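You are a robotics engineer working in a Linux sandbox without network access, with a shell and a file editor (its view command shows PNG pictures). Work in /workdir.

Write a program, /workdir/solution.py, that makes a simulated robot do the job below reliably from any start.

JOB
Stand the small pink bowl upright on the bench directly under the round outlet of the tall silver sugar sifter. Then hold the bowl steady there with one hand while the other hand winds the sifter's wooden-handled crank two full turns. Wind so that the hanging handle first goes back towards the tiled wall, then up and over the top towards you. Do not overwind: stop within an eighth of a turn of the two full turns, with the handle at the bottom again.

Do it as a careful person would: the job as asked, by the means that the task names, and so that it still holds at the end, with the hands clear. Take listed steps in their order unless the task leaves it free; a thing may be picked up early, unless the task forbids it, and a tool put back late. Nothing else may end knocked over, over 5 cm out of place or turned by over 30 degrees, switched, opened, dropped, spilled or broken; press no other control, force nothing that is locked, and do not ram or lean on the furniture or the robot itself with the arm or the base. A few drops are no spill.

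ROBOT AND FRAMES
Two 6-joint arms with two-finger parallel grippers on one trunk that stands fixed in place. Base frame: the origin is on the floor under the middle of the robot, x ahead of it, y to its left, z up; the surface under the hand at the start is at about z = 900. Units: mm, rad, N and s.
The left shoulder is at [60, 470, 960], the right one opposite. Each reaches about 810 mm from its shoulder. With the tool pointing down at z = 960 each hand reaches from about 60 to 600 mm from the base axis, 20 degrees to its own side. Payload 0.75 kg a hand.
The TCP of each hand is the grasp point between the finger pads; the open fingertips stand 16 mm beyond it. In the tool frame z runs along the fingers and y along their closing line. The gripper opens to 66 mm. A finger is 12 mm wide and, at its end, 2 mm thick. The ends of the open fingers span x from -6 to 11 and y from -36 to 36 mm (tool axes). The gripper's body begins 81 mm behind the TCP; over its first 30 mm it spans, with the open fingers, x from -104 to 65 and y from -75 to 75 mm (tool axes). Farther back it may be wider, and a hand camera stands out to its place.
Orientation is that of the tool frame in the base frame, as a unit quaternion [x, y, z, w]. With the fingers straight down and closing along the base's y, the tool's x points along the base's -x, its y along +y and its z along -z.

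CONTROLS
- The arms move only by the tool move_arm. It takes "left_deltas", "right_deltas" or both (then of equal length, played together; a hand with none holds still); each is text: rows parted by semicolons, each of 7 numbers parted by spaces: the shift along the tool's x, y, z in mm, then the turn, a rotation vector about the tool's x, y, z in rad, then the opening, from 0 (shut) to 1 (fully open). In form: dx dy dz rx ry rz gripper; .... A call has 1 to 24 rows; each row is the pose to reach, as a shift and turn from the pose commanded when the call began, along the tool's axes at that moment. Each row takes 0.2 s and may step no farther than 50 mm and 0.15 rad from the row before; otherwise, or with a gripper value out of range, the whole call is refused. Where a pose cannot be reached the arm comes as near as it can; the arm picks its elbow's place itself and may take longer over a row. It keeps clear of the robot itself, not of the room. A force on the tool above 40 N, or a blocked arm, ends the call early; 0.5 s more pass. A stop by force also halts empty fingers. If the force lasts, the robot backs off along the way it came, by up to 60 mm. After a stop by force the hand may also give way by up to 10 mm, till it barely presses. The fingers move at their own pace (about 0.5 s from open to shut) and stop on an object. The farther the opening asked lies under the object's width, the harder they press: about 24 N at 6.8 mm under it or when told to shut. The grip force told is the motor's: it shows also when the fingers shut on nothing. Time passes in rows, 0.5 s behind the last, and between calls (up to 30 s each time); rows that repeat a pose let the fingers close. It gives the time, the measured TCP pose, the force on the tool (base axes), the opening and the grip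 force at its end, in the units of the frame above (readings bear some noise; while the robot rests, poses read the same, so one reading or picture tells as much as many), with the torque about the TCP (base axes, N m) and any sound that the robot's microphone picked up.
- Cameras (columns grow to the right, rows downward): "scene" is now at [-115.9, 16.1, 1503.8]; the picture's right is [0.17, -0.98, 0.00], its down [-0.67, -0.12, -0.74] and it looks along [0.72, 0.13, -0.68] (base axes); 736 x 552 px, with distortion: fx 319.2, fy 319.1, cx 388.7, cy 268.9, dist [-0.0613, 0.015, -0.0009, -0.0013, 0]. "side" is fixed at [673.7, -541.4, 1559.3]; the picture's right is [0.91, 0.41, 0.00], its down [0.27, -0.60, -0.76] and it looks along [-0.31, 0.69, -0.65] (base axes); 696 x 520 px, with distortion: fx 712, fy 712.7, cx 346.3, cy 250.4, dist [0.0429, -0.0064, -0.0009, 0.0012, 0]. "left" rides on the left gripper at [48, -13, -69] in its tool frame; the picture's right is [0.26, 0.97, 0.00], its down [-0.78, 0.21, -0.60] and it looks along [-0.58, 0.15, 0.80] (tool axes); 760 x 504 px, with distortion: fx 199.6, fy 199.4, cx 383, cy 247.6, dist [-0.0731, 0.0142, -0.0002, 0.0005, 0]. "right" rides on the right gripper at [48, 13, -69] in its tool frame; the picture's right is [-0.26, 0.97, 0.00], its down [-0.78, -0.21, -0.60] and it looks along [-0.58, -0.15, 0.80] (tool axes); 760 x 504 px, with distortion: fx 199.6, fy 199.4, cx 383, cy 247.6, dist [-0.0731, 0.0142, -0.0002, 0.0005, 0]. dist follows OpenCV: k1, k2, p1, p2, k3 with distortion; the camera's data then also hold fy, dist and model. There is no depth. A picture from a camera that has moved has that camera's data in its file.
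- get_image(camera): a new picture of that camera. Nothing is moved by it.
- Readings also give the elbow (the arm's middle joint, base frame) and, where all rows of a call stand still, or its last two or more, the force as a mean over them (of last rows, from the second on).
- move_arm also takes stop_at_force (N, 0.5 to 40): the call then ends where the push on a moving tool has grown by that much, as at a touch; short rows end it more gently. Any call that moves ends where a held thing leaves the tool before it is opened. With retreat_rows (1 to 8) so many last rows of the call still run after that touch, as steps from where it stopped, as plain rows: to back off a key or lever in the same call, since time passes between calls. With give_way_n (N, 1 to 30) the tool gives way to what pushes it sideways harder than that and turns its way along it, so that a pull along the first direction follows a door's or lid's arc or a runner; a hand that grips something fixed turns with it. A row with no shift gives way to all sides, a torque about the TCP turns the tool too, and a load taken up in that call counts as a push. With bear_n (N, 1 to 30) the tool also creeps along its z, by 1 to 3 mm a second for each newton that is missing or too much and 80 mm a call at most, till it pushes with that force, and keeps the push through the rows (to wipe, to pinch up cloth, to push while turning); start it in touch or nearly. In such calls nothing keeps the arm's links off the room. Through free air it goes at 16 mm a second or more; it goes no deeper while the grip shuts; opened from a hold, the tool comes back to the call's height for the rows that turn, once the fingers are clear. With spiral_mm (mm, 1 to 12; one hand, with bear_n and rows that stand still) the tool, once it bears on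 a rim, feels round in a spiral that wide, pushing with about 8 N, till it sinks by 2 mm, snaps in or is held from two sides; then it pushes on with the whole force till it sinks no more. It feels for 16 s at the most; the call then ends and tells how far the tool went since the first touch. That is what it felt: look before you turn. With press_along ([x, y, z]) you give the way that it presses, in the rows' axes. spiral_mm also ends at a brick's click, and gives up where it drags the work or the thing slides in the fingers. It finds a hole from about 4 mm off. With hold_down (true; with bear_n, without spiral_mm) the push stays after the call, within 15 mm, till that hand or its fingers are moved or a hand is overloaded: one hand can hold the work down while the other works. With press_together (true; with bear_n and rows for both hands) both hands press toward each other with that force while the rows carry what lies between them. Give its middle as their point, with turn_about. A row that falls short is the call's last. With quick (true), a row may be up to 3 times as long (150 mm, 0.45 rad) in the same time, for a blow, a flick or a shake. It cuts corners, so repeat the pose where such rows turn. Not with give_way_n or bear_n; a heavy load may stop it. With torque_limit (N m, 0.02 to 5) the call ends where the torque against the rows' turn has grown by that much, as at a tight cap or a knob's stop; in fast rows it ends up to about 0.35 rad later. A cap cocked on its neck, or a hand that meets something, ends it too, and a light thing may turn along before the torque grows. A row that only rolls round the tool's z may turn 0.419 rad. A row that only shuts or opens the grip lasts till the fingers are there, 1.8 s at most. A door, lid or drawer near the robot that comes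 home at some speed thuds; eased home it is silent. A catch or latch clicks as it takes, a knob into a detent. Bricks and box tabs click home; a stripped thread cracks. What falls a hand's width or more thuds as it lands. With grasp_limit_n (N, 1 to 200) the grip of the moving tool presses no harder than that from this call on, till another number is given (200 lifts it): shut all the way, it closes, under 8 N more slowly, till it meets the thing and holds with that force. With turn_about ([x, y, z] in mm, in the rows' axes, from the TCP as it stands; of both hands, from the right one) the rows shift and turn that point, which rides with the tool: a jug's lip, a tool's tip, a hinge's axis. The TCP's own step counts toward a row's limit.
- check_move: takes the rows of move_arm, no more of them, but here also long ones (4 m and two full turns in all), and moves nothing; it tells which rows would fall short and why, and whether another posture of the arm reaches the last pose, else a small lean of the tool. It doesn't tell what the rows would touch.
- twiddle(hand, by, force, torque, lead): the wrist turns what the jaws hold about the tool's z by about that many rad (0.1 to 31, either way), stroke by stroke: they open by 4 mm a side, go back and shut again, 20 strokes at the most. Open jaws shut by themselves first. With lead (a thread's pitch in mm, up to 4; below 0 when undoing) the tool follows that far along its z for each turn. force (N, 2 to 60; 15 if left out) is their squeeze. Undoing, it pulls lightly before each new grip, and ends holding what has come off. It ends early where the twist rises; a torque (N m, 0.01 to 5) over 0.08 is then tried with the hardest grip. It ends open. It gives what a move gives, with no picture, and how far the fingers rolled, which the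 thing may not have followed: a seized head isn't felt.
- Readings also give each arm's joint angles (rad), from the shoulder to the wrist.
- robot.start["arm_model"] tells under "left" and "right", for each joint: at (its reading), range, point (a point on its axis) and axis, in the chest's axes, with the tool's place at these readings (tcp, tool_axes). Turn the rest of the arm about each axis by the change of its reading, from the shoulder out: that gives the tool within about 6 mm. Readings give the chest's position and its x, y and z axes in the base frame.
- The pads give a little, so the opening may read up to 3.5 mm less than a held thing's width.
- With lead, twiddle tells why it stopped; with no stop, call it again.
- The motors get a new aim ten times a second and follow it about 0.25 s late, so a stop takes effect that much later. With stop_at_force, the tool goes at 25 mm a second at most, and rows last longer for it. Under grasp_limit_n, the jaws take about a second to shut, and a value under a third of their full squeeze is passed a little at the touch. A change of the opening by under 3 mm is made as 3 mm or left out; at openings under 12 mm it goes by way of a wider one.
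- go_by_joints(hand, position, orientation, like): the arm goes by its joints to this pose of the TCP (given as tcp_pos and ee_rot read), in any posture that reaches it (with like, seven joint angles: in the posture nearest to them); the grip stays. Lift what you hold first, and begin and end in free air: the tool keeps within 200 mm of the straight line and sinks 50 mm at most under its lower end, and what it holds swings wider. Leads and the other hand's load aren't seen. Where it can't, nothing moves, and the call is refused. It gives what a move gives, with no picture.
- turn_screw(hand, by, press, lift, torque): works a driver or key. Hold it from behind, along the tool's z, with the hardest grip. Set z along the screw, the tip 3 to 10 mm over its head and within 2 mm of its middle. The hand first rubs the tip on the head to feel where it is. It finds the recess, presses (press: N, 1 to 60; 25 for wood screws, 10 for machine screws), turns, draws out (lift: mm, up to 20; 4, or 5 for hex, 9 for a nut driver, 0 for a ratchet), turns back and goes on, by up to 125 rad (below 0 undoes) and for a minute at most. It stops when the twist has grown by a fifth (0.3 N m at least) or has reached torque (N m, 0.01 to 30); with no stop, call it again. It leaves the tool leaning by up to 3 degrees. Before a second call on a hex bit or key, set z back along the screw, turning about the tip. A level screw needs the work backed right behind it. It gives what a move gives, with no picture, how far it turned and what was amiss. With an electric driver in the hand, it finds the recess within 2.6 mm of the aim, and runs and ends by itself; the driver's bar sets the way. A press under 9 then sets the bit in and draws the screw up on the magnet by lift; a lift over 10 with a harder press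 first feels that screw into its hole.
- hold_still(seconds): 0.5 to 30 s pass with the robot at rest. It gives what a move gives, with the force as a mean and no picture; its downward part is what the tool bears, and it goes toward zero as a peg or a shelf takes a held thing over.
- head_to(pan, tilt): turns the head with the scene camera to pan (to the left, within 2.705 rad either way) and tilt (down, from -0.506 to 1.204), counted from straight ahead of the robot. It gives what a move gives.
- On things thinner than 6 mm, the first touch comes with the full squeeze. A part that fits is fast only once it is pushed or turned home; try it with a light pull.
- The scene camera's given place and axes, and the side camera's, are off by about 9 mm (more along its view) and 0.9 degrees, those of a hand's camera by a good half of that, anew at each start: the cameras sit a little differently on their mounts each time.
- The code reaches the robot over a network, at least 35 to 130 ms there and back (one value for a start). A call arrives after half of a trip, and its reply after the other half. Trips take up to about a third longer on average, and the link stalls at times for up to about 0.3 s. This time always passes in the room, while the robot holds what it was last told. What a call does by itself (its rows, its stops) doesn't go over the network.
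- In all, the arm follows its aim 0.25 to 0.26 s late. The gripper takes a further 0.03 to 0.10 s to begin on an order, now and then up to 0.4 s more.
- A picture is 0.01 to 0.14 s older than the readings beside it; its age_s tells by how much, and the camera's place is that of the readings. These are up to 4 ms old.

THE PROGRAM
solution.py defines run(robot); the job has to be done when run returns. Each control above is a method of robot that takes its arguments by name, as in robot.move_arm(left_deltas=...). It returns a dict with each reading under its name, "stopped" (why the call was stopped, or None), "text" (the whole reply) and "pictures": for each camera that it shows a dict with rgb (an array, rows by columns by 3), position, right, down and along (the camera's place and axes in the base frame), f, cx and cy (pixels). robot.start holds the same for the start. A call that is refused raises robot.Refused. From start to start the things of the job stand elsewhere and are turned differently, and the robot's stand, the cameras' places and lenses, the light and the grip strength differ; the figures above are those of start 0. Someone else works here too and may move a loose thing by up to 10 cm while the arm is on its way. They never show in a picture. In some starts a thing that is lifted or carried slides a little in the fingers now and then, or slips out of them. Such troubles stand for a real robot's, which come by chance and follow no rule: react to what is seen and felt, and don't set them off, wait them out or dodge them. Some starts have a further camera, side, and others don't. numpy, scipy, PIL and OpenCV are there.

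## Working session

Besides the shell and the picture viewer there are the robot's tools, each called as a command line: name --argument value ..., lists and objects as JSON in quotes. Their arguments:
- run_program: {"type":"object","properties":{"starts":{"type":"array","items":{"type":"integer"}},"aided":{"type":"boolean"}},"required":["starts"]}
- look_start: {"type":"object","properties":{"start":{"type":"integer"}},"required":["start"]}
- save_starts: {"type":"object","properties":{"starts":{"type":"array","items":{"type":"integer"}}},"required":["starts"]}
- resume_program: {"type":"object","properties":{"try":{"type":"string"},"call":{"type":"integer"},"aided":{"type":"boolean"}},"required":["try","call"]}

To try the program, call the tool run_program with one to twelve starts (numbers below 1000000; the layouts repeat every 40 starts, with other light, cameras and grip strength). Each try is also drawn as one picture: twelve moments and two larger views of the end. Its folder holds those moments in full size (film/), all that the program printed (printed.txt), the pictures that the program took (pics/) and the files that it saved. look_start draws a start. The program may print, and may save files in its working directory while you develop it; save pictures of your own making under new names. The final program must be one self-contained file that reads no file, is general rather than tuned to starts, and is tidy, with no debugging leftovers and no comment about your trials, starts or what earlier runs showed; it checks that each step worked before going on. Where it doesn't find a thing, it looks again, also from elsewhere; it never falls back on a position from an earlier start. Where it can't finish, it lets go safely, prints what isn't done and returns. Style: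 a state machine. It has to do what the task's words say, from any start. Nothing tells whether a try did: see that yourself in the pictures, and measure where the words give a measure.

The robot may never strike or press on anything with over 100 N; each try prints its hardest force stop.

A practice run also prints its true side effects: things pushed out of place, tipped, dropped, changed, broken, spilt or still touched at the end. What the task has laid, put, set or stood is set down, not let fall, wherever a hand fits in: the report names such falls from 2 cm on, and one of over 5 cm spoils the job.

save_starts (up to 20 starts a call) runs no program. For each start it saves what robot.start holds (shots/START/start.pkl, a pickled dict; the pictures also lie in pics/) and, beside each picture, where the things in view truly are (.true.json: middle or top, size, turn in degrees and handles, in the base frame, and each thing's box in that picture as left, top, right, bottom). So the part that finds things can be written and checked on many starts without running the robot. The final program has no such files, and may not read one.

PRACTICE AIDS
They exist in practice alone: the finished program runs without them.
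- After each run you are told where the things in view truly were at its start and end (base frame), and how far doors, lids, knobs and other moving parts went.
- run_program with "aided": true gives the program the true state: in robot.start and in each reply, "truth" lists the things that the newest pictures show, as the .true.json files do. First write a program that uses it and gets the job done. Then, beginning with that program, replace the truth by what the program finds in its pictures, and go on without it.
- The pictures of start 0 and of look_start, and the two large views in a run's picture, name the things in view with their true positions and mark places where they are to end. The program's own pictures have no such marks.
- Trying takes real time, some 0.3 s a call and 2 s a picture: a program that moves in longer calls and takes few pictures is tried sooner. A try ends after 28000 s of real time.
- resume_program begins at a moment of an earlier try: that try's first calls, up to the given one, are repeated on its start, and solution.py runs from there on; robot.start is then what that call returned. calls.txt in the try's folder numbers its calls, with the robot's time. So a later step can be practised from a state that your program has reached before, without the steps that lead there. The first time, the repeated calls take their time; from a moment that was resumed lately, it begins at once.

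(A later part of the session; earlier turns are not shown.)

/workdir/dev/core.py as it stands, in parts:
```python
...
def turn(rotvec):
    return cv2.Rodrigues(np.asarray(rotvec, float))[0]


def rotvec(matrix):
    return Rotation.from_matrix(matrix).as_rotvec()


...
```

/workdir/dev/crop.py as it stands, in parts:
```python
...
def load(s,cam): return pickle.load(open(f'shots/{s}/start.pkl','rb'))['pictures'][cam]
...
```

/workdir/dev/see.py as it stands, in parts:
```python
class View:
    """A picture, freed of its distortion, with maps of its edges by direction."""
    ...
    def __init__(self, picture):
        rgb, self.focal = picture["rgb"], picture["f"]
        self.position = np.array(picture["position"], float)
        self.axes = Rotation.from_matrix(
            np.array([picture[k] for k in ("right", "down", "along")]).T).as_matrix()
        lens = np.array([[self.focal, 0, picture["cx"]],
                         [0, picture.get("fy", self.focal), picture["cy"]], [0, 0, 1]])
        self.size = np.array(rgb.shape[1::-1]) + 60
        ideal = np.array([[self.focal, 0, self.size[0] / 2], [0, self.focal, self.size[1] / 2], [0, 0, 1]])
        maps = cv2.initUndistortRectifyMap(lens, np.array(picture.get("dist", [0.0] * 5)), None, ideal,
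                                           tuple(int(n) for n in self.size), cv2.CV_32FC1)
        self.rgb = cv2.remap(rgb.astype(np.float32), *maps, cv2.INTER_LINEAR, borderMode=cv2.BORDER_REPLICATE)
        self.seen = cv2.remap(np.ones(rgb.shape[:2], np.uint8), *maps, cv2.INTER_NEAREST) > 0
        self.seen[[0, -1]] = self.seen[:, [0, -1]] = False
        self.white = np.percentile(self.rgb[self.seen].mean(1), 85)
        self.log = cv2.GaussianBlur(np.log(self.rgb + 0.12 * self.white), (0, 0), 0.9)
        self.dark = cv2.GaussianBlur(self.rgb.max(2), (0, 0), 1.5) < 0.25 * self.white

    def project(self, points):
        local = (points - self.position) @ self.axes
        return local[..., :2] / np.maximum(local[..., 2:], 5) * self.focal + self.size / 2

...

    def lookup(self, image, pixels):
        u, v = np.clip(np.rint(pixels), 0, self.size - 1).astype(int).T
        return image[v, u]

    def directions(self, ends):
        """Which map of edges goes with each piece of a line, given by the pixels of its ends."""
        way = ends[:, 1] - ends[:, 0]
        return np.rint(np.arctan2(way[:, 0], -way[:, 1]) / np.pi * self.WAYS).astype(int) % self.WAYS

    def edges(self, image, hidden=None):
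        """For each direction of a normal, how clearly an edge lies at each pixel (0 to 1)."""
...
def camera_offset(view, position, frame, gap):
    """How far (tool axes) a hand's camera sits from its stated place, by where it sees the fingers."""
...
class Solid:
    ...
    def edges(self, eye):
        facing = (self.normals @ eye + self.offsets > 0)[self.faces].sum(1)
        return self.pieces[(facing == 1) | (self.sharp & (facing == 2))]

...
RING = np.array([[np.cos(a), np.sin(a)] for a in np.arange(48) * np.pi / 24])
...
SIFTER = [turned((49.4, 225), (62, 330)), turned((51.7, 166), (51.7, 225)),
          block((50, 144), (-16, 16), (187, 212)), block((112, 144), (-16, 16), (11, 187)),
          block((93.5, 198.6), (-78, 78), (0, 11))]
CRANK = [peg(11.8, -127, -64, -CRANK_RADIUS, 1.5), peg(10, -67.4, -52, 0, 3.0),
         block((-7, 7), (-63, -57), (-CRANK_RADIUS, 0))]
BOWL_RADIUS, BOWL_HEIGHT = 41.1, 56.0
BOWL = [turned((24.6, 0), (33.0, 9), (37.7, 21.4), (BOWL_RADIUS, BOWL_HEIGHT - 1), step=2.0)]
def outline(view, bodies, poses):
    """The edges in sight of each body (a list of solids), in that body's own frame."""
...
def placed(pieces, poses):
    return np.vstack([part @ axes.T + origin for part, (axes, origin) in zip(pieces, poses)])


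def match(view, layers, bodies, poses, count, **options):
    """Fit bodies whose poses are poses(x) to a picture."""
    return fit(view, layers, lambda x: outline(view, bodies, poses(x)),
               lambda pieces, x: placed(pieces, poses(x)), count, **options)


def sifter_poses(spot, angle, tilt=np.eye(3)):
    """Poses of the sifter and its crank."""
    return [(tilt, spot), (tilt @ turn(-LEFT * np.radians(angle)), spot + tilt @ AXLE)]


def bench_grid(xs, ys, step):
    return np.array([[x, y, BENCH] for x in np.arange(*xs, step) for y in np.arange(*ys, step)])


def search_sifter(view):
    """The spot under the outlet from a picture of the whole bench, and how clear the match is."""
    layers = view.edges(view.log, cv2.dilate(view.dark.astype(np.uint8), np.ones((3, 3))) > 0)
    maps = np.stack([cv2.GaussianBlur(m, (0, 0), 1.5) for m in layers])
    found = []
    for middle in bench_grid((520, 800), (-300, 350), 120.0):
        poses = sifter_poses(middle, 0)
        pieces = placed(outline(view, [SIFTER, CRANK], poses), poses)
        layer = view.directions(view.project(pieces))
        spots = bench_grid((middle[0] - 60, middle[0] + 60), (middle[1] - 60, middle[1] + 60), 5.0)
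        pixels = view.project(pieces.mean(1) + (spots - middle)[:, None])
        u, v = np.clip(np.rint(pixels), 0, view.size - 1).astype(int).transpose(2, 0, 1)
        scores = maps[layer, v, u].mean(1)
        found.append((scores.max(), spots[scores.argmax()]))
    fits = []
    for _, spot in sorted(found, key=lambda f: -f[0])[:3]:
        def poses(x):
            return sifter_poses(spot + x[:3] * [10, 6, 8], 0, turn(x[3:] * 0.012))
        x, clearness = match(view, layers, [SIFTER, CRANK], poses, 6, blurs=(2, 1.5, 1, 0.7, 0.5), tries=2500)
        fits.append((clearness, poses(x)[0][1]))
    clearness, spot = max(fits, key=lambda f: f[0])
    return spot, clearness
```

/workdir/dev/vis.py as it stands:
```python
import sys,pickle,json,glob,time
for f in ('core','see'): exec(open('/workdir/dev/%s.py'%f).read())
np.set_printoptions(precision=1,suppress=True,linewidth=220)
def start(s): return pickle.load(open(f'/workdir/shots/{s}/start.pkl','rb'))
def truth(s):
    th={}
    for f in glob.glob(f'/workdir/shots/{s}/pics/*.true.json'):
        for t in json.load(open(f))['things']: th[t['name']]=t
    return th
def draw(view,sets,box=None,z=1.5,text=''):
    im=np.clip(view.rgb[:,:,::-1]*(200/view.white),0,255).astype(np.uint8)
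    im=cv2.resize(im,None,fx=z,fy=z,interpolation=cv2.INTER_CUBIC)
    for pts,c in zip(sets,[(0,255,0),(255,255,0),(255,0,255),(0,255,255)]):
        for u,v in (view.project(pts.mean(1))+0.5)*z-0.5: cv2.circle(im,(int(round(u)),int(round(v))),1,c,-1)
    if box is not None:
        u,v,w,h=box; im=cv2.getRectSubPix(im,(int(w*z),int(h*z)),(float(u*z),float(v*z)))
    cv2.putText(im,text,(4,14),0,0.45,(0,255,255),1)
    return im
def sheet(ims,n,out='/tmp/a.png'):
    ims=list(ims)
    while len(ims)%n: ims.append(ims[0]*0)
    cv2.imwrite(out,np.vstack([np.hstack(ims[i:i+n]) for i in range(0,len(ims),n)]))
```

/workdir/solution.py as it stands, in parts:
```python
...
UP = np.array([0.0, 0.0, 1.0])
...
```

View /tmp/a.png

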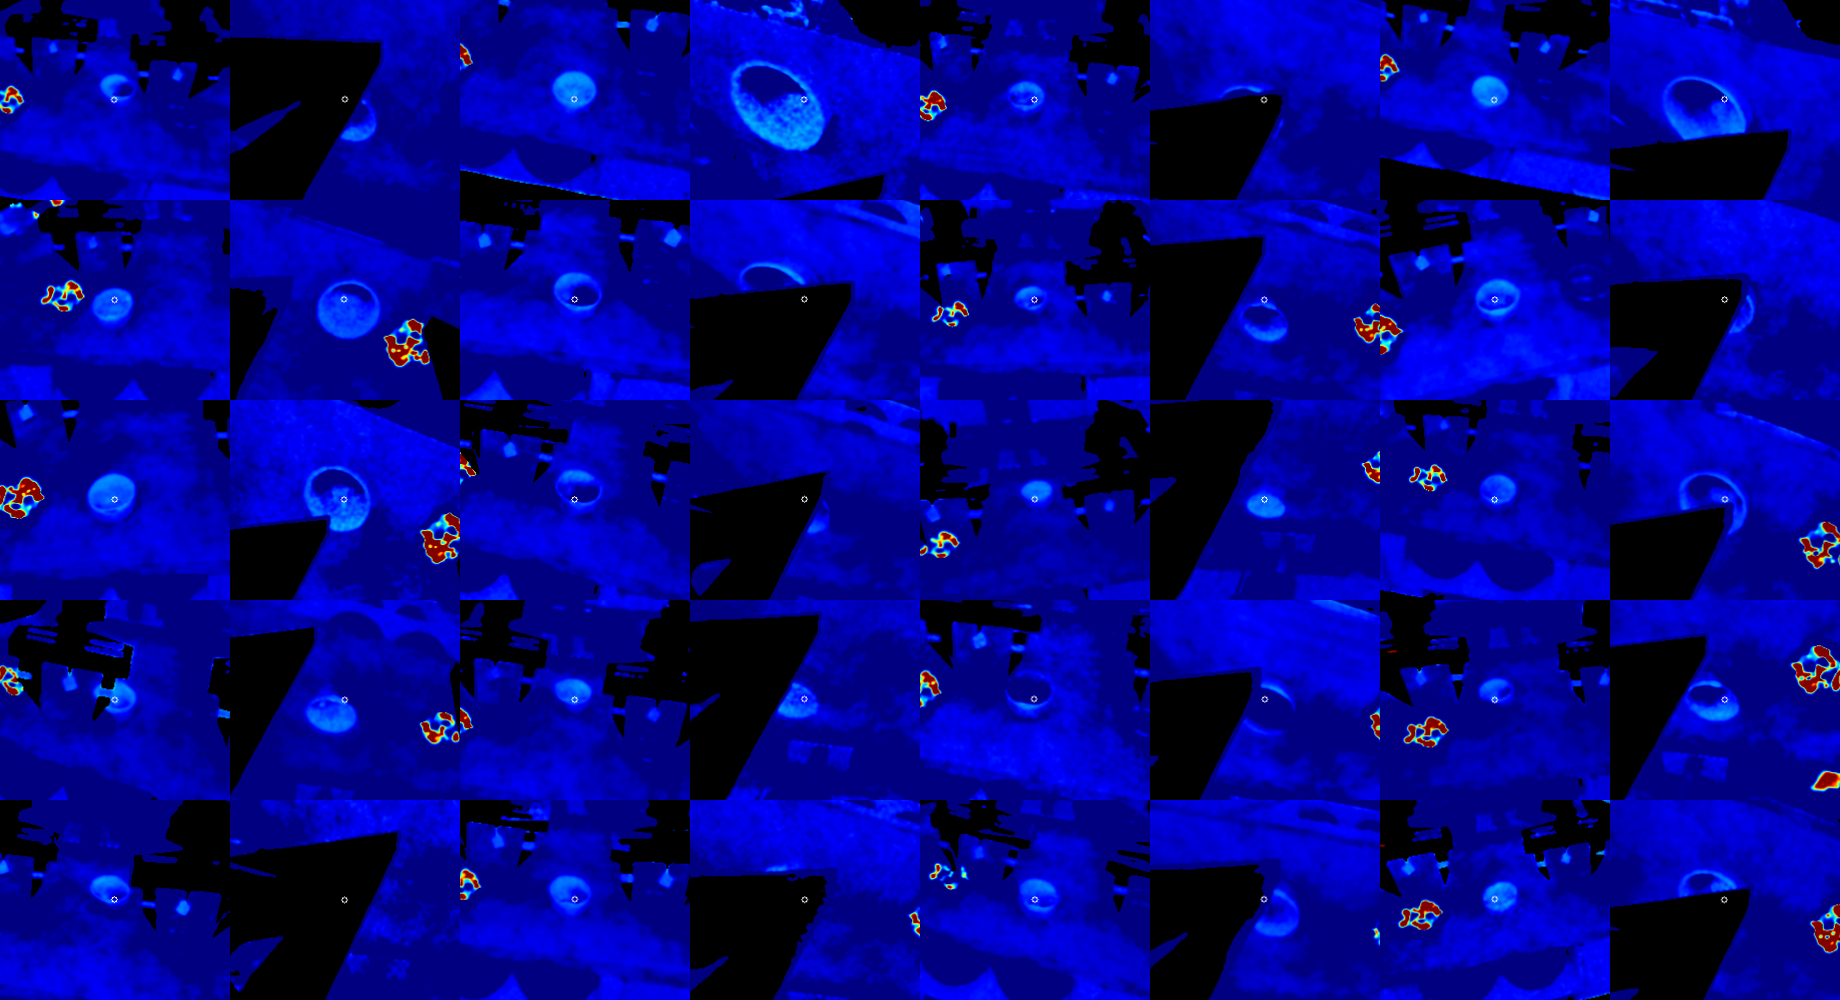

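```bash
cd /workdir; cat > /tmp/f3.py <<'EOF'
exec(open('/workdir/dev/vis.py').read())
np.set_printoptions(precision=2)
ims=[]; bs=[]
for s in range(0,40,2):
  for cam in ('scene','left'):
    v=View(start(s)['pictures'][cam]); T=truth(s); B=np.array(T['small bowl']['centre'])
    L=np.log(cv2.GaussianBlur(v.rgb,(0,0),1.2)+2)
    g=bench_grid((330,700),(-300,400),10.); px=v.project(g); ok=v.lookup(v.seen&~v.dark,px); b=np.median(v.lookup(L,px)[ok],0); bs.append(b-b[0])
    d=L-b+[0,-0.18,-0.45]; sat=d[...,0]-d[...,2]; h=(d[...,0]-d[...,1])/np.maximum(sat,0.35)
    im=np.clip(255*(h-0.2)/0.7,0,255).astype(np.uint8); im=cv2.applyColorMap(im,cv2.COLORMAP_JET); im[v.dark]=0
    u=v.project(B); cv2.circle(im,(int(u[0]),int(u[1])),3,(255,255,255),1)
    ims.append(cv2.getRectSubPix(im,(230,200),(float(u[0]),float(u[1]))))
print(np.mean(bs,0),np.std(bs,0))
sheet(ims,8)
EOF
python /tmp/f3.py
```

```text
[ 0.   -0.17 -0.46] [0.   0.03 0.07]
```

View /tmp/a.png

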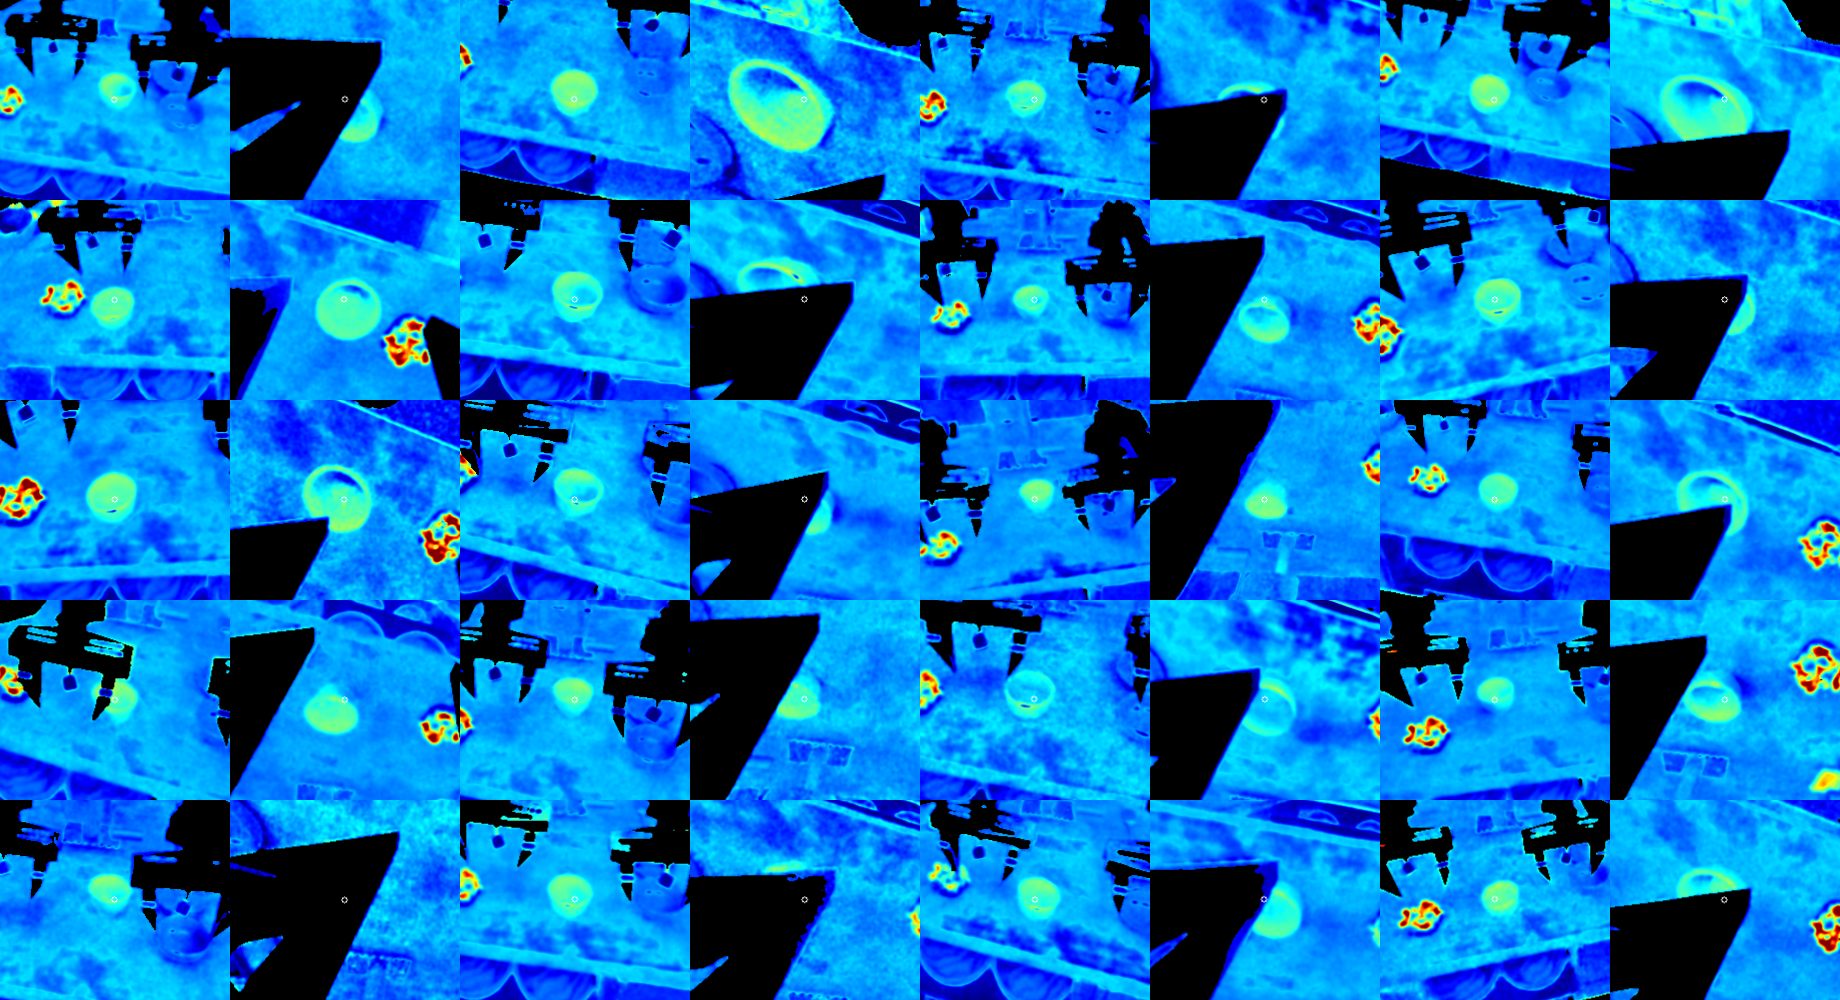

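```bash
cd /workdir; python - <<'EOF'
s=open('dev/see.py').read()
a=s.index('def search_sifter')
s=s[:a]+'''def search_sifter(view):
    """The spot under the outlet from a picture of the whole bench, and how clear the match is."""
    layers = view.edges(view.log, view.dark)
    maps = np.stack([cv2.GaussianBlur(m, (0, 0), 1.5) for m in layers])
    shifts = np.vstack([bench_grid((-60, 60), (-60, 60), 5.0) + (z - BENCH) * UP for z in (-16, 0, 16)])
    found = []
    for middle in bench_grid((520, 800), (-300, 350), 120.0):
        poses = sifter_poses(middle, 0)
        pieces = placed(outline(view, [SIFTER, CRANK], poses), poses)[::2]
        scores = view.lookup(maps, view.project(pieces.mean(1) + shifts[:, None]),
                             view.directions(view.project(pieces))).mean(1)
        found.append((scores.max(), middle + shifts[scores.argmax()]))
    fits = []
    for _, spot in sorted(found, key=lambda f: -f[0])[:3]:
        def poses(x):
            return sifter_poses(spot + x[:3] * [12, 6, 10], 0, turn(x[3:] * 0.012))
        x, clearness = match(view, layers, [SIFTER, CRANK], poses, 6, blurs=(2, 1.5, 1, 0.7, 0.5), tries=2500)
        fits.append((clearness, poses(x)[0][1]))
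    clearness, spot = max(fits, key=lambda f: f[0])
    return spot, clearness


def hue(view):
    """Hue of each pixel, with the colours balanced on the bench: wood 0.4, the bowl 0.55, red over 0.7."""
    log = np.log(cv2.GaussianBlur(view.rgb, (0, 0), 1.0) + 2)
    pixels = view.project(bench_grid((330, 700), (-300, 400), 10.0))
    wood = np.median(view.lookup(log, pixels)[view.lookup(view.seen & ~view.dark, pixels)], 0)
    red, green, blue = np.moveaxis(log - wood + np.float32([0, -0.17, -0.45]), 2, 0)
    return (red - green) / np.maximum(red - blue, 0.35)


def bowl_layers(view):
    """Edge maps that favour the bowl's outline, and how pink each pixel is (0 to 1)."""
    tint = hue(view)
    pink = np.interp(tint, [0.42, 0.49, 0.64, 0.72], [0, 1, 1, -0.5]).astype(np.float32)
    pink[view.dark | ~view.seen] = 0.2
    return view.edges(np.dstack([view.log, 1.5 * np.clip(tint, 0.35, 0.6)]), view.dark), pink


def pinkness(view, pink, rims):
    """By how much the picture is pinker just inside these rims than outside them."""
    ring = np.c_[RING, np.zeros(len(RING))]
    inner, middle, outer = (view.lookup(pink, view.project(rims[:, None] + ring * r)).mean(1)
                            for r in (37, 22, 60))
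    return 0.7 * inner + 0.3 * middle - np.maximum(outer, 0)


def search_bowl(view, spots):
    """The foot of the bowl, standing at or near one of the spots; its axes; how clear and how pink it is."""
    layers, pink = bowl_layers(view)
    rims = spots + BOWL_HEIGHT * UP
    scores = pinkness(view, pink, rims)
    order = np.argsort(-scores)[:400]
    ring = np.c_[RING, np.zeros(len(RING))] * BOWL_RADIUS
    ends = view.project(rims[order, None, None] + np.stack([ring, np.roll(ring, 1, 0)], 1))
    maps = np.stack([cv2.GaussianBlur(m, (0, 0), 2.0) for m in layers])
    scores = scores[order] + 2 * view.lookup(maps, ends.mean(2), view.directions(ends)).mean(1)
    return fit_bowl(view, spots[order[scores.argmax()]], np.eye(3), 5, 3, (layers, pink))


def fit_bowl(view, foot, axes, shift, tilt, prepared=None):
    """Fit the bowl near a pose that is known to `shift` mm and `tilt` degrees."""
    layers, pink = prepared or bowl_layers(view)

    def poses(x):
        leaning = turn(np.radians(tilt) * np.r_[x[3:], 0]) @ axes
        return [(leaning, foot + (axes - leaning)[:, 2] * BOWL_HEIGHT + shift * x[:3])]

    x, clearness = match(view, layers, [BOWL], poses, 5, tries=3000)
    axes, foot = poses(x)[0]
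    return foot, axes, clearness, pinkness(view, pink, (foot + axes[:, 2] * BOWL_HEIGHT)[None])[0]


def fit_sifter(view, pivot, spot, angle, shift, tilt, slack, lean=np.eye(3)):
    """Fit sifter and crank in a hand's picture. The picture may be turned about the pivot (the TCP).

    Returns the spot under the outlet with that turn taken out, the turn, the crank's angle, the clearness.
    """
    def poses(x):
        leaning = turn(np.radians(tilt) * x[3:6]) @ lean
        return sifter_poses(pivot + leaning @ (spot + shift * x[:3] - pivot), angle + slack * x[6], leaning)

    x, clearness = match(view, view.edges(view.log, view.dark), [SIFTER, CRANK], poses, 7,
                         blurs=(5, 4, 3, 2.5, 2, 1.5, 1, 0.7, 0.5, 0.5), tries=8000)
    return spot + shift * x[:3], poses(x)[0][0], angle + slack * x[6], clearness
'''
s=s.replace('''    def lookup(self, image, pixels):
        u, v = np.clip(np.rint(pixels), 0, self.size - 1).astype(int).T
        return image[v, u]
''','''    def lookup(self, image, pixels, layer=None):
        u, v = np.moveaxis(np.clip(np.rint(pixels), 0, self.size - 1).astype(int), -1, 0)
        return image[v, u] if layer is None else image[layer, v, u]
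''').replace("way = ends[:, 1] - ends[:, 0]\n        return np.rint(np.arctan2(way[:, 0], -way[:, 1])","way = ends[..., 1, :] - ends[..., 0, :]\n        return np.rint(np.arctan2(way[..., 0], -way[..., 1])")
s=s.replace("self.dark = cv2.GaussianBlur(self.rgb.max(2), (0, 0), 1.5) < 0.25 * self.white","black = cv2.GaussianBlur(self.rgb.max(2), (0, 0), 1.5) < 0.22 * self.white\n        self.dark = cv2.dilate(black.astype(np.uint8), np.ones((5, 5))) > 0")
open('dev/see.py','w').write(s)
EOF
cat >> dev/vis.py <<'EOF'
def runpics(run,cam):
    """(call, picture, readings so far, truth) for each picture of a run"""
    log=pickle.load(open('/workdir/runs/%s/log.pkl'%run,'rb')); now={}; out=[]
    files=sorted(glob.glob('/workdir/runs/%s/pics/*_%s.png'%(run,cam)))[1:]; T={}
    for i,(n,k,d) in enumerate(log):
        now={**now,**d}; T={**T,**{t['name']:t for t in d.get('truth',[]) or []}}
        if n=='get_image' and k['camera']==cam: out.append([i,dict(d['cams'][cam]),now,T])
    out=out[-len(files):]; files=files[-len(out):]
    for o,f in zip(out,files): o[1]['rgb']=cv2.imread(f)[:,:,::-1]
    return out
def tool(now,side): return np.array(now[side+'_tcp_pos']),Rotation.from_quat(now[side+'_ee_rot']).as_matrix()
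def mount(s,side):
    st=start(s); v=View(st['pictures'][side]); p,R=tool(st,side); return R.T@(v.position-p)+camera_offset(v,p,R,66)[0]
def handview(pic,now,side,m):
    v=View(pic); p,R=tool(now,side); v.position=p+R@m; return v,p,R
EOF
cat > /tmp/f2.py <<'EOF'
exec(open('/workdir/dev/vis.py').read())
ims=[]; E=[]
for s in range(40):
    t=time.time(); v=View(start(s)['pictures']['scene']); S=np.array(truth(s)['sugar sifter stand']['top']); B=np.array(truth(s)['small bowl']['centre'])-[0,0,28]
    p,c=search_sifter(v); f,ax,cb,pk=search_bowl(v,bench_grid((200,760),(-350,400),6.)); print(s,S,p-S,'%.2f'%c,'bowl',f-B,'%.2f %.2f'%(cb,pk),'%.1fs'%(time.time()-t)); E.append(np.r_[p-S,f-B])
    po=[(ax,f)]; u=v.project(B+[0,0,40])
    ims.append(draw(v,[placed(outline(v,[BOWL],po),po)[::3]],(*u,80,70),2.9,str(s)))
print(np.median(E,0),np.std(E,0)); sheet(ims,8)
EOF
python /tmp/f2.py
```

```text
0 [590.  20. 900.] [24.3 -1.6  2.6] 0.39 bowl [19.  -1.6  0.1] 0.44 0.72 2.3s
1 [590.  20. 900.] [ 14.5 -26.   -2.3] 0.37 bowl [ -2.9 -26.7   4.3] 0.47 0.64 2.1s
2 [590. 120. 900.] [4.5 6.5 1.2] 0.40 bowl [ 5.1  3.1 -0.1] 0.61 0.95 2.1s
3 [690.  70. 900.] [ -0.5 -15.    5.5] 0.38 bowl [ -2.2 -19.6  -1.6] 0.22 0.53 2.1s
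4 [590. 120. 900.] [-9.2 20.9 -2.9] 0.41 bowl [-20.7  17.4   2.6] 0.50 0.89 2.2s
5 [590.  20. 900.] [14.4  6.  15.2] 0.43 bowl [28.7  6.3  1.8] 0.36 0.78 2.1s
6 [590.  20. 900.] [ 6.2 14.1 -5.6] 0.34 bowl [ 1.8 15.6 -1.3] 0.51 0.96 2.0s
7 [590.  20. 900.] [ 1.4  9.4 12.8] 0.36 bowl [8.2 2.5 0.3] 0.53 0.93 2.0s
8 [640. 120. 900.] [-32.2  -5.9  -6.1] 0.40 bowl [-28.9  -6.4  -1.2] 0.47 0.88 2.1s
9 [590.  70. 900.] [-1.2 17.6 -4.2] 0.35 bowl [-0.3 15.9 -3.6] 0.53 0.95 2.2s
10 [640.  20. 900.] [-1.   3.6  2.5] 0.47 bowl [-5.4  0.5  2.8] 0.59 0.67 2.2s
11 [640.  70. 900.] [1.8 2.9 1.6] 0.36 bowl [-0.2 -2.3  1.4] 0.59 0.59 2.3s
12 [690. 120. 900.] [  5.1  14.8 -19.1] 0.40 bowl [-24.2   4.3  -0.4] 0.45 0.90 2.2s
13 [640. 120. 900.] [15.7 -4.1 11.1] 0.42 bowl [20.8 -3.6 -2.8] 0.32 0.72 2.1s
14 [590.  20. 900.] [-5.3 -6.2 -9. ] 0.38 bowl [-15.6  -5.9  -0.9] 0.51 0.90 2.1s
15 [590.  20. 900.] [ 23.5  15.4 -12.4] 0.38 bowl [-7.  10.3  0.2] 0.27 0.69 2.2s
16 [590. 120. 900.] [-13.1   0.5   7.6] 0.44 bowl [-5.5  0.8  1.5] 0.60 0.95 2.2s
17 [640.  70. 900.] [-0.5  6.8 17.4] 0.46 bowl [17.7  9.7 -1.3] 0.54 0.78 2.2s
18 [640.  70. 900.] [ 8.7 -1.2  4.4] 0.46 bowl [ 4.9 -2.   3.9] 0.58 0.61 2.5s
19 [640.  70. 900.] [-15.   -7.8  -1.4] 0.38 bowl [-15.9  -8.4   4.4] 0.54 0.97 2.2s
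20 [690.  70. 900.] [  5.1 -11.2  -0.5] 0.45 bowl [ 4.6 -8.6 -0.2] 0.45 0.89 2.3s
21 [590.  70. 900.] [-8.1  3.9 -3.4] 0.45 bowl [-14.3   2.1   0.6] 0.50 0.95 2.2s
22 [640.  70. 900.] [24.5 -2.5 -9.5] 0.42 bowl [ 5.9 -7.7 -0.4] 0.51 0.95 2.3s
23 [690.  70. 900.] [-9.  -3.2 -2.6] 0.45 bowl [-11.6  -7.4  -0.9] 0.42 0.92 2.2s
24 [690. 120. 900.] [-16.    0.5  -2.8] 0.44 bowl [-19.1  -3.   -1. ] 0.31 0.61 2.3s
25 [590.  20. 900.] [21.8  1.4 -2.7] 0.39 bowl [14.6  1.9 -0.1] 0.48 0.29 2.2s
26 [640. 120. 900.] [ 1.1  5.9 -2.2] 0.40 bowl [-5.3  3.4  0.9] 0.48 0.94 2.2s
27 [640. 120. 900.] [5.  3.  5.7] 0.42 bowl [1.6 0.  1.8] 0.52 0.71 2.1s
28 [590.  70. 900.] [-14.9  10.1  17. ] 0.42 bowl [-0.1 11.2  0.3] 0.63 0.19 2.2s
29 [590.  20. 900.] [ 3.5 -2.4  5.1] 0.39 bowl [ 5.6 -4.1  1.7] 0.52 0.95 2.3s
30 [640.  70. 900.] [13.2 -6.8 -8.5] 0.45 bowl [ 1.2 -7.3 -0.8] 0.36 0.89 2.5s
31 [ 640. -130.  900.] [ 2.2 -8.   8.3] 0.41 bowl [  6.9 -10.9   2.1] 0.40 0.95 2.5s
32 [640. 120. 900.] [-2.4 12.6  5.3] 0.44 bowl [-2.   8.2  1.8] 0.36 0.90 2.6s
33 [690.  70. 900.] [  1.9  10.6 -17.7] 0.41 bowl [-22.7   4.5  -0.6] 0.52 0.88 2.2s
34 [640.  20. 900.] [ 10.1  14.9 -12.4] 0.42 bowl [-4.1 11.9 -0.2] 0.50 0.88 2.2s
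35 [640.  70. 900.] [10.1  0.3 14.2] 0.43 bowl [18.5 -1.2  0.3] 0.53 0.92 2.3s
36 [640.  20. 900.] [-8.3 -3.1  2.5] 0.46 bowl [-9.5 -3.2  3.1] 0.55 0.86 2.2s
37 [690. 120. 900.] [-0.2 19.5 13.8] 0.43 bowl [ 8.7 17.8  2.7] 0.62 0.77 2.3s
38 [640.  70. 900.] [  4.4 -14.1 -21.9] 0.40 bowl [-20.7 -15.1   1.1] 0.40 0.94 2.3s
39 [590. 120. 900.] [-28.   -0.4  -1.4] 0.41 bowl [-30.4  -1.    2.6] 0.53 0.94 2.3s
[ 1.8  1.  -0.9 -1.1 -0.5  0.3] [12.7 10.   9.5 13.9  9.6  1.8]
```

View /tmp/a.png

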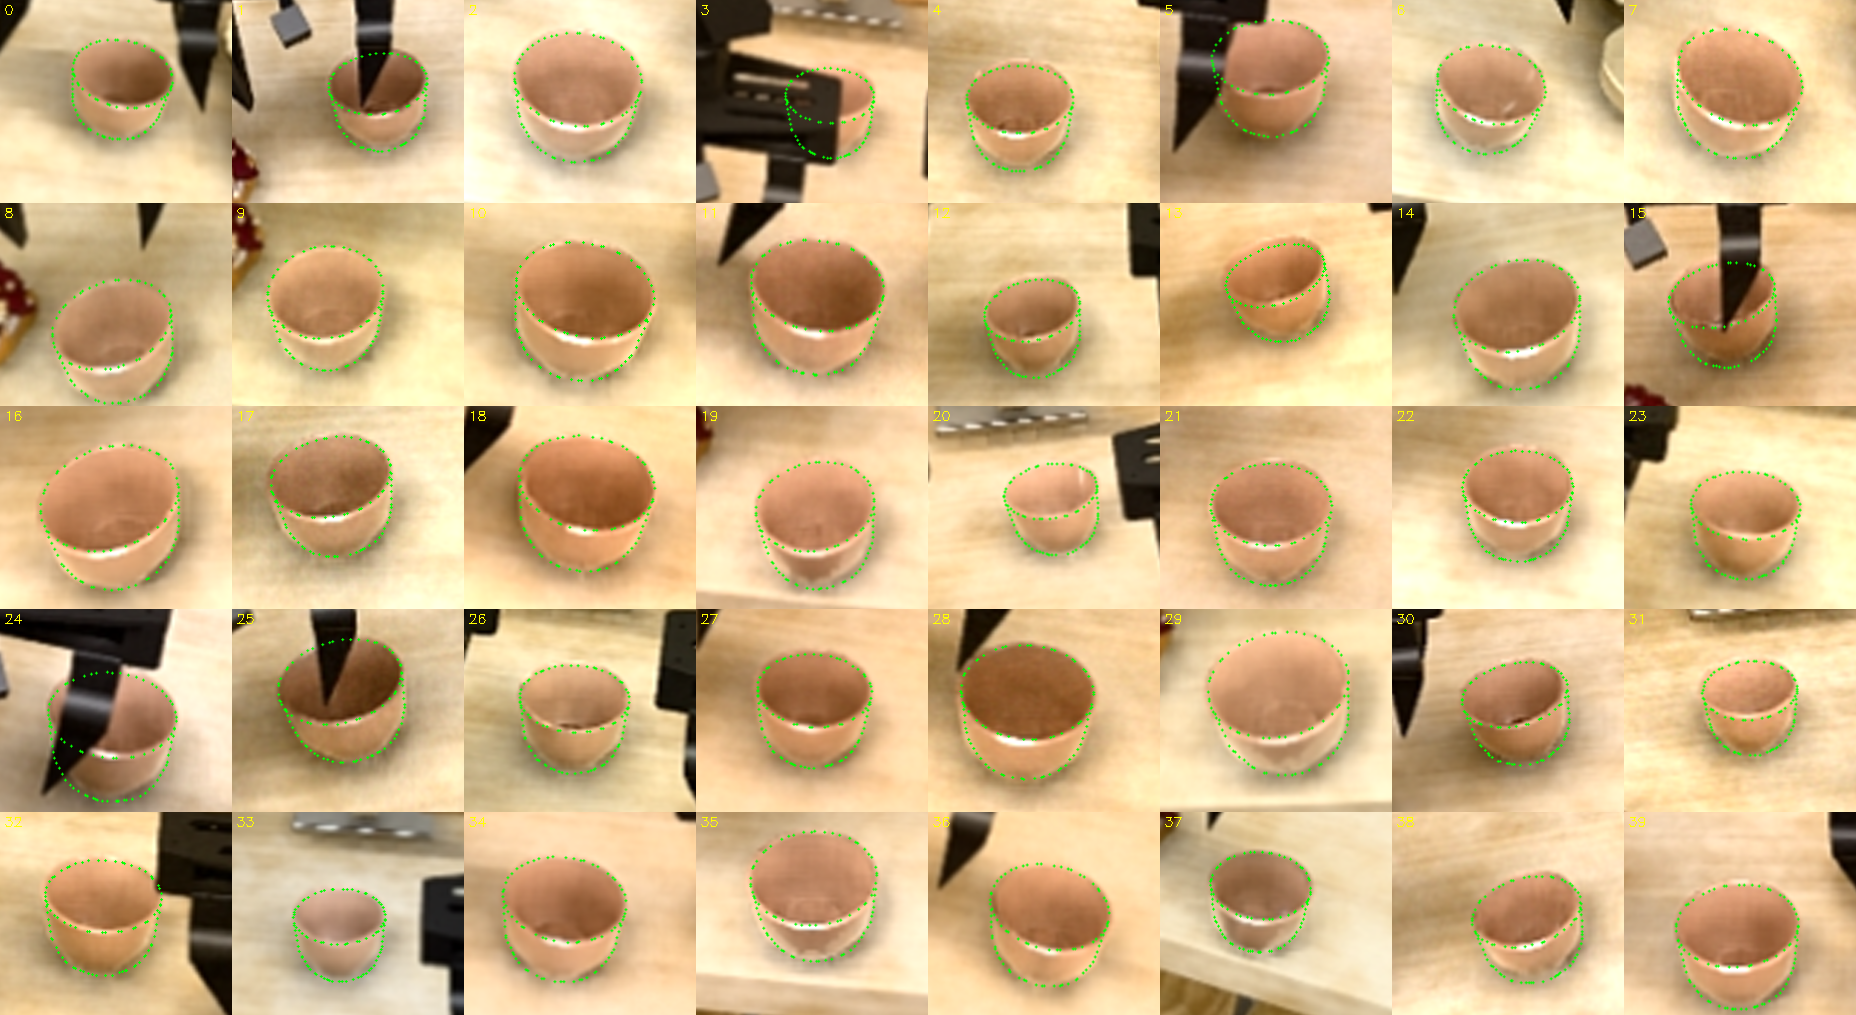

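```bash
cd /workdir; python - <<'EOF'
s=open('dev/see.py').read()
a=s.index('def hue(view)'); b=s.index('def pinkness')
s=s[:a]+'''def bowl_layers(view):
    """Edge maps that favour the bowl's outline, and how pink each pixel is beside the bench's wood."""
    log = np.log(cv2.GaussianBlur(view.rgb, (0, 0), 1.0) + 2)
    pixels = view.project(bench_grid((330, 700), (-300, 400), 10.0))
    wood = np.median(view.lookup(log, pixels)[view.lookup(view.seen & ~view.dark, pixels)], 0)
    red, green, blue = np.moveaxis(log - wood, 2, 0)
    tint = red - green - 0.25 * (red - blue)
    pink = np.interp(tint, [0.02, 0.08, 0.22, 0.34], [0, 1, 1, -0.5]).astype(np.float32)
    pink[view.dark | ~view.seen] = 0.2
    return view.edges(np.dstack([view.log, 2 * np.clip(tint, -0.02, 0.14)]), view.dark), pink


'''+s[b:]
open('dev/see.py','w').write(s)
EOF
cat > /tmp/f4.py <<'EOF'
exec(open('/workdir/dev/vis.py').read())
out=[]
for s in range(40):
    v=View(start(s)['pictures']['scene']); B=np.array(truth(s)['small bowl']['centre'])-[0,0,28]
    G=bench_grid((200,760),(-350,400),6.); f,ax,cb,pk=search_bowl(v,G)
    f2,_,c2,p2=search_bowl(v,G[np.linalg.norm(G-f,axis=1)>90])
    out.append('%d:%.0f %.2f %.2f|%.2f %.2f'%(s,np.linalg.norm(f-B),cb,pk,c2,p2))
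print('  '.join(out))
ims=[]; m=mount(5,'left'); print(m); S=np.array([590,20,900.])
for i,pic,now,T in runpics('008_start5','left')[:9]:
    v,p,R=handview(pic,now,'left',m); B=np.array(T['small bowl']['centre'])-[0,0,28]
    f,ax,cb,pk=search_bowl(v,bench_grid((B[0]-110,B[0]+110),(B[1]-110,B[1]+110),4.))
    f,ax,cb,pk=fit_bowl(v,f,ax,5,5)
    sp,le,an,c=fit_sifter(v,p,S+[12,-10,0],0,np.array([14,12,6]),2.5,1)
    print(i,'bowl',f+28*ax[:,2]-B-[0,0,28],np.degrees(rotvec(ax)),T['small bowl']['tilt'],'%.2f %.2f'%(cb,pk),'sifter',sp-S,np.degrees(rotvec(le)),'%.2f'%c)
    po=sifter_poses(p+le@(sp-p),an,le); pb=[(ax,f)]
    ims.append(draw(v,[placed(outline(v,[SIFTER,CRANK],po),po),placed(outline(v,[BOWL],pb),pb)],(470,200,500,360),1.25,str(i)))
sheet(ims,3)
EOF
python /tmp/f4.py
```

```text
0:17 0.50 0.82|0.30 0.27  1:27 0.53 0.68|0.27 0.10  2:6 0.62 0.96|0.30 0.23  3:19 0.23 0.65|0.33 0.16  4:26 0.47 0.87|0.24 0.11  5:30 0.35 0.65|0.25 0.31  6:17 0.51 0.95|0.32 0.27  7:9 0.50 0.97|0.27 0.18  8:27 0.49 0.86|0.29 0.21  9:15 0.46 0.97|0.29 0.28  10:3 0.56 0.91|0.27 -0.08  11:3 0.59 0.82|0.31 -0.04  12:25 0.43 0.86|0.36 0.09  13:19 0.38 0.87|0.28 0.12  14:18 0.53 0.86|0.34 -0.04  15:18 0.28 0.70|0.28 0.10  16:15 0.56 0.95|0.24 0.07  17:19 0.57 0.85|0.24 -0.03  18:5 0.56 0.86|0.27 0.03  19:15 0.53 0.97|0.23 0.16  20:9 0.43 0.76|0.33 0.06  21:15 0.47 0.88|0.21 0.17  22:11 0.49 0.91|0.25 0.17  23:19 0.41 0.86|0.36 -0.00  24:22 0.30 0.51|0.24 0.04  25:12 0.51 0.70|0.27 0.15  26:10 0.48 0.84|0.27 0.20  27:6 0.54 0.86|0.28 0.10  28:11 0.63 0.86|0.25 0.02  29:3 0.55 0.98|0.26 0.15  30:6 0.46 0.78|0.21 0.23  31:14 0.41 0.84|0.35 0.56  32:10 0.40 0.81|0.25 0.12  33:27 0.52 0.74|0.33 0.28  34:19 0.52 0.83|0.34 0.17  35:19 0.52 0.94|0.28 -0.05  36:9 0.56 0.89|0.29 0.12  37:24 0.64 0.86|0.29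 0.22  38:26 0.40 0.90|0.24 0.09  39:30 0.53 0.86|0.27 0.12
[ 53.5  -6.5 -59.4]
8 bowl [ 4.7 -9.7  2.1] [-2.6  2.7 -0. ] 0 0.60 0.85 sifter [ 3.5 -4.4  1.7] [-2.2  1.6  1.5] 0.63
11 bowl [ 0.9 -6.7 -2.8] [-7.9  5.5  0.2] 0 0.70 0.81 sifter [0.8 3.3 0.8] [-2.7  1.5  1.7] 0.60
14 bowl [ 2.9 -0.4  3.6] [-3.9 -6.5 -0. ] 0 0.63 0.64 sifter [1.  4.9 0.4] [-2.8  1.3  1.7] 0.62
19 bowl [3.9 3.6 4.1] [-3.8 -4.6  0. ] 7 0.75 0.63 sifter [ 7.   5.7 -6.7] [-3.2  0.5  1.8] 0.73
22 bowl [2.9 2.9 4.4] [-10.7  -7.2   0.1] 12 0.60 0.51 sifter [ 8.5  4.  -5.3] [-2.8  0.9  2. ] 0.70
25 bowl [  1.7 -17.9  -7.9] [-7.4 -6.6  0. ] 21 0.40 0.64 sifter [-1.7 -3.7  0. ] [-1.1  0.5  4.3] 0.76
28 bowl [  4.2 -11.4  -5.7] [-8.7 -4.1  0. ] 16 0.50 0.63 sifter [ 0.7  5.2 -0.9] [-3.3  0.7  1.9] 0.69
31 bowl [  3.1 -11.3  -4.5] [-6.4 -3.5  0. ] 16 0.46 0.64 sifter [0.7 4.8 1.6] [-3.9  1.4  1.7] 0.49
34 bowl [ 3.6 -9.  -2.5] [-10.7  -2.8   0. ] 18 0.53 0.60 sifter [ 0.8  5.8 -0.2] [-3.8  0.8  1.2] 0.58
```

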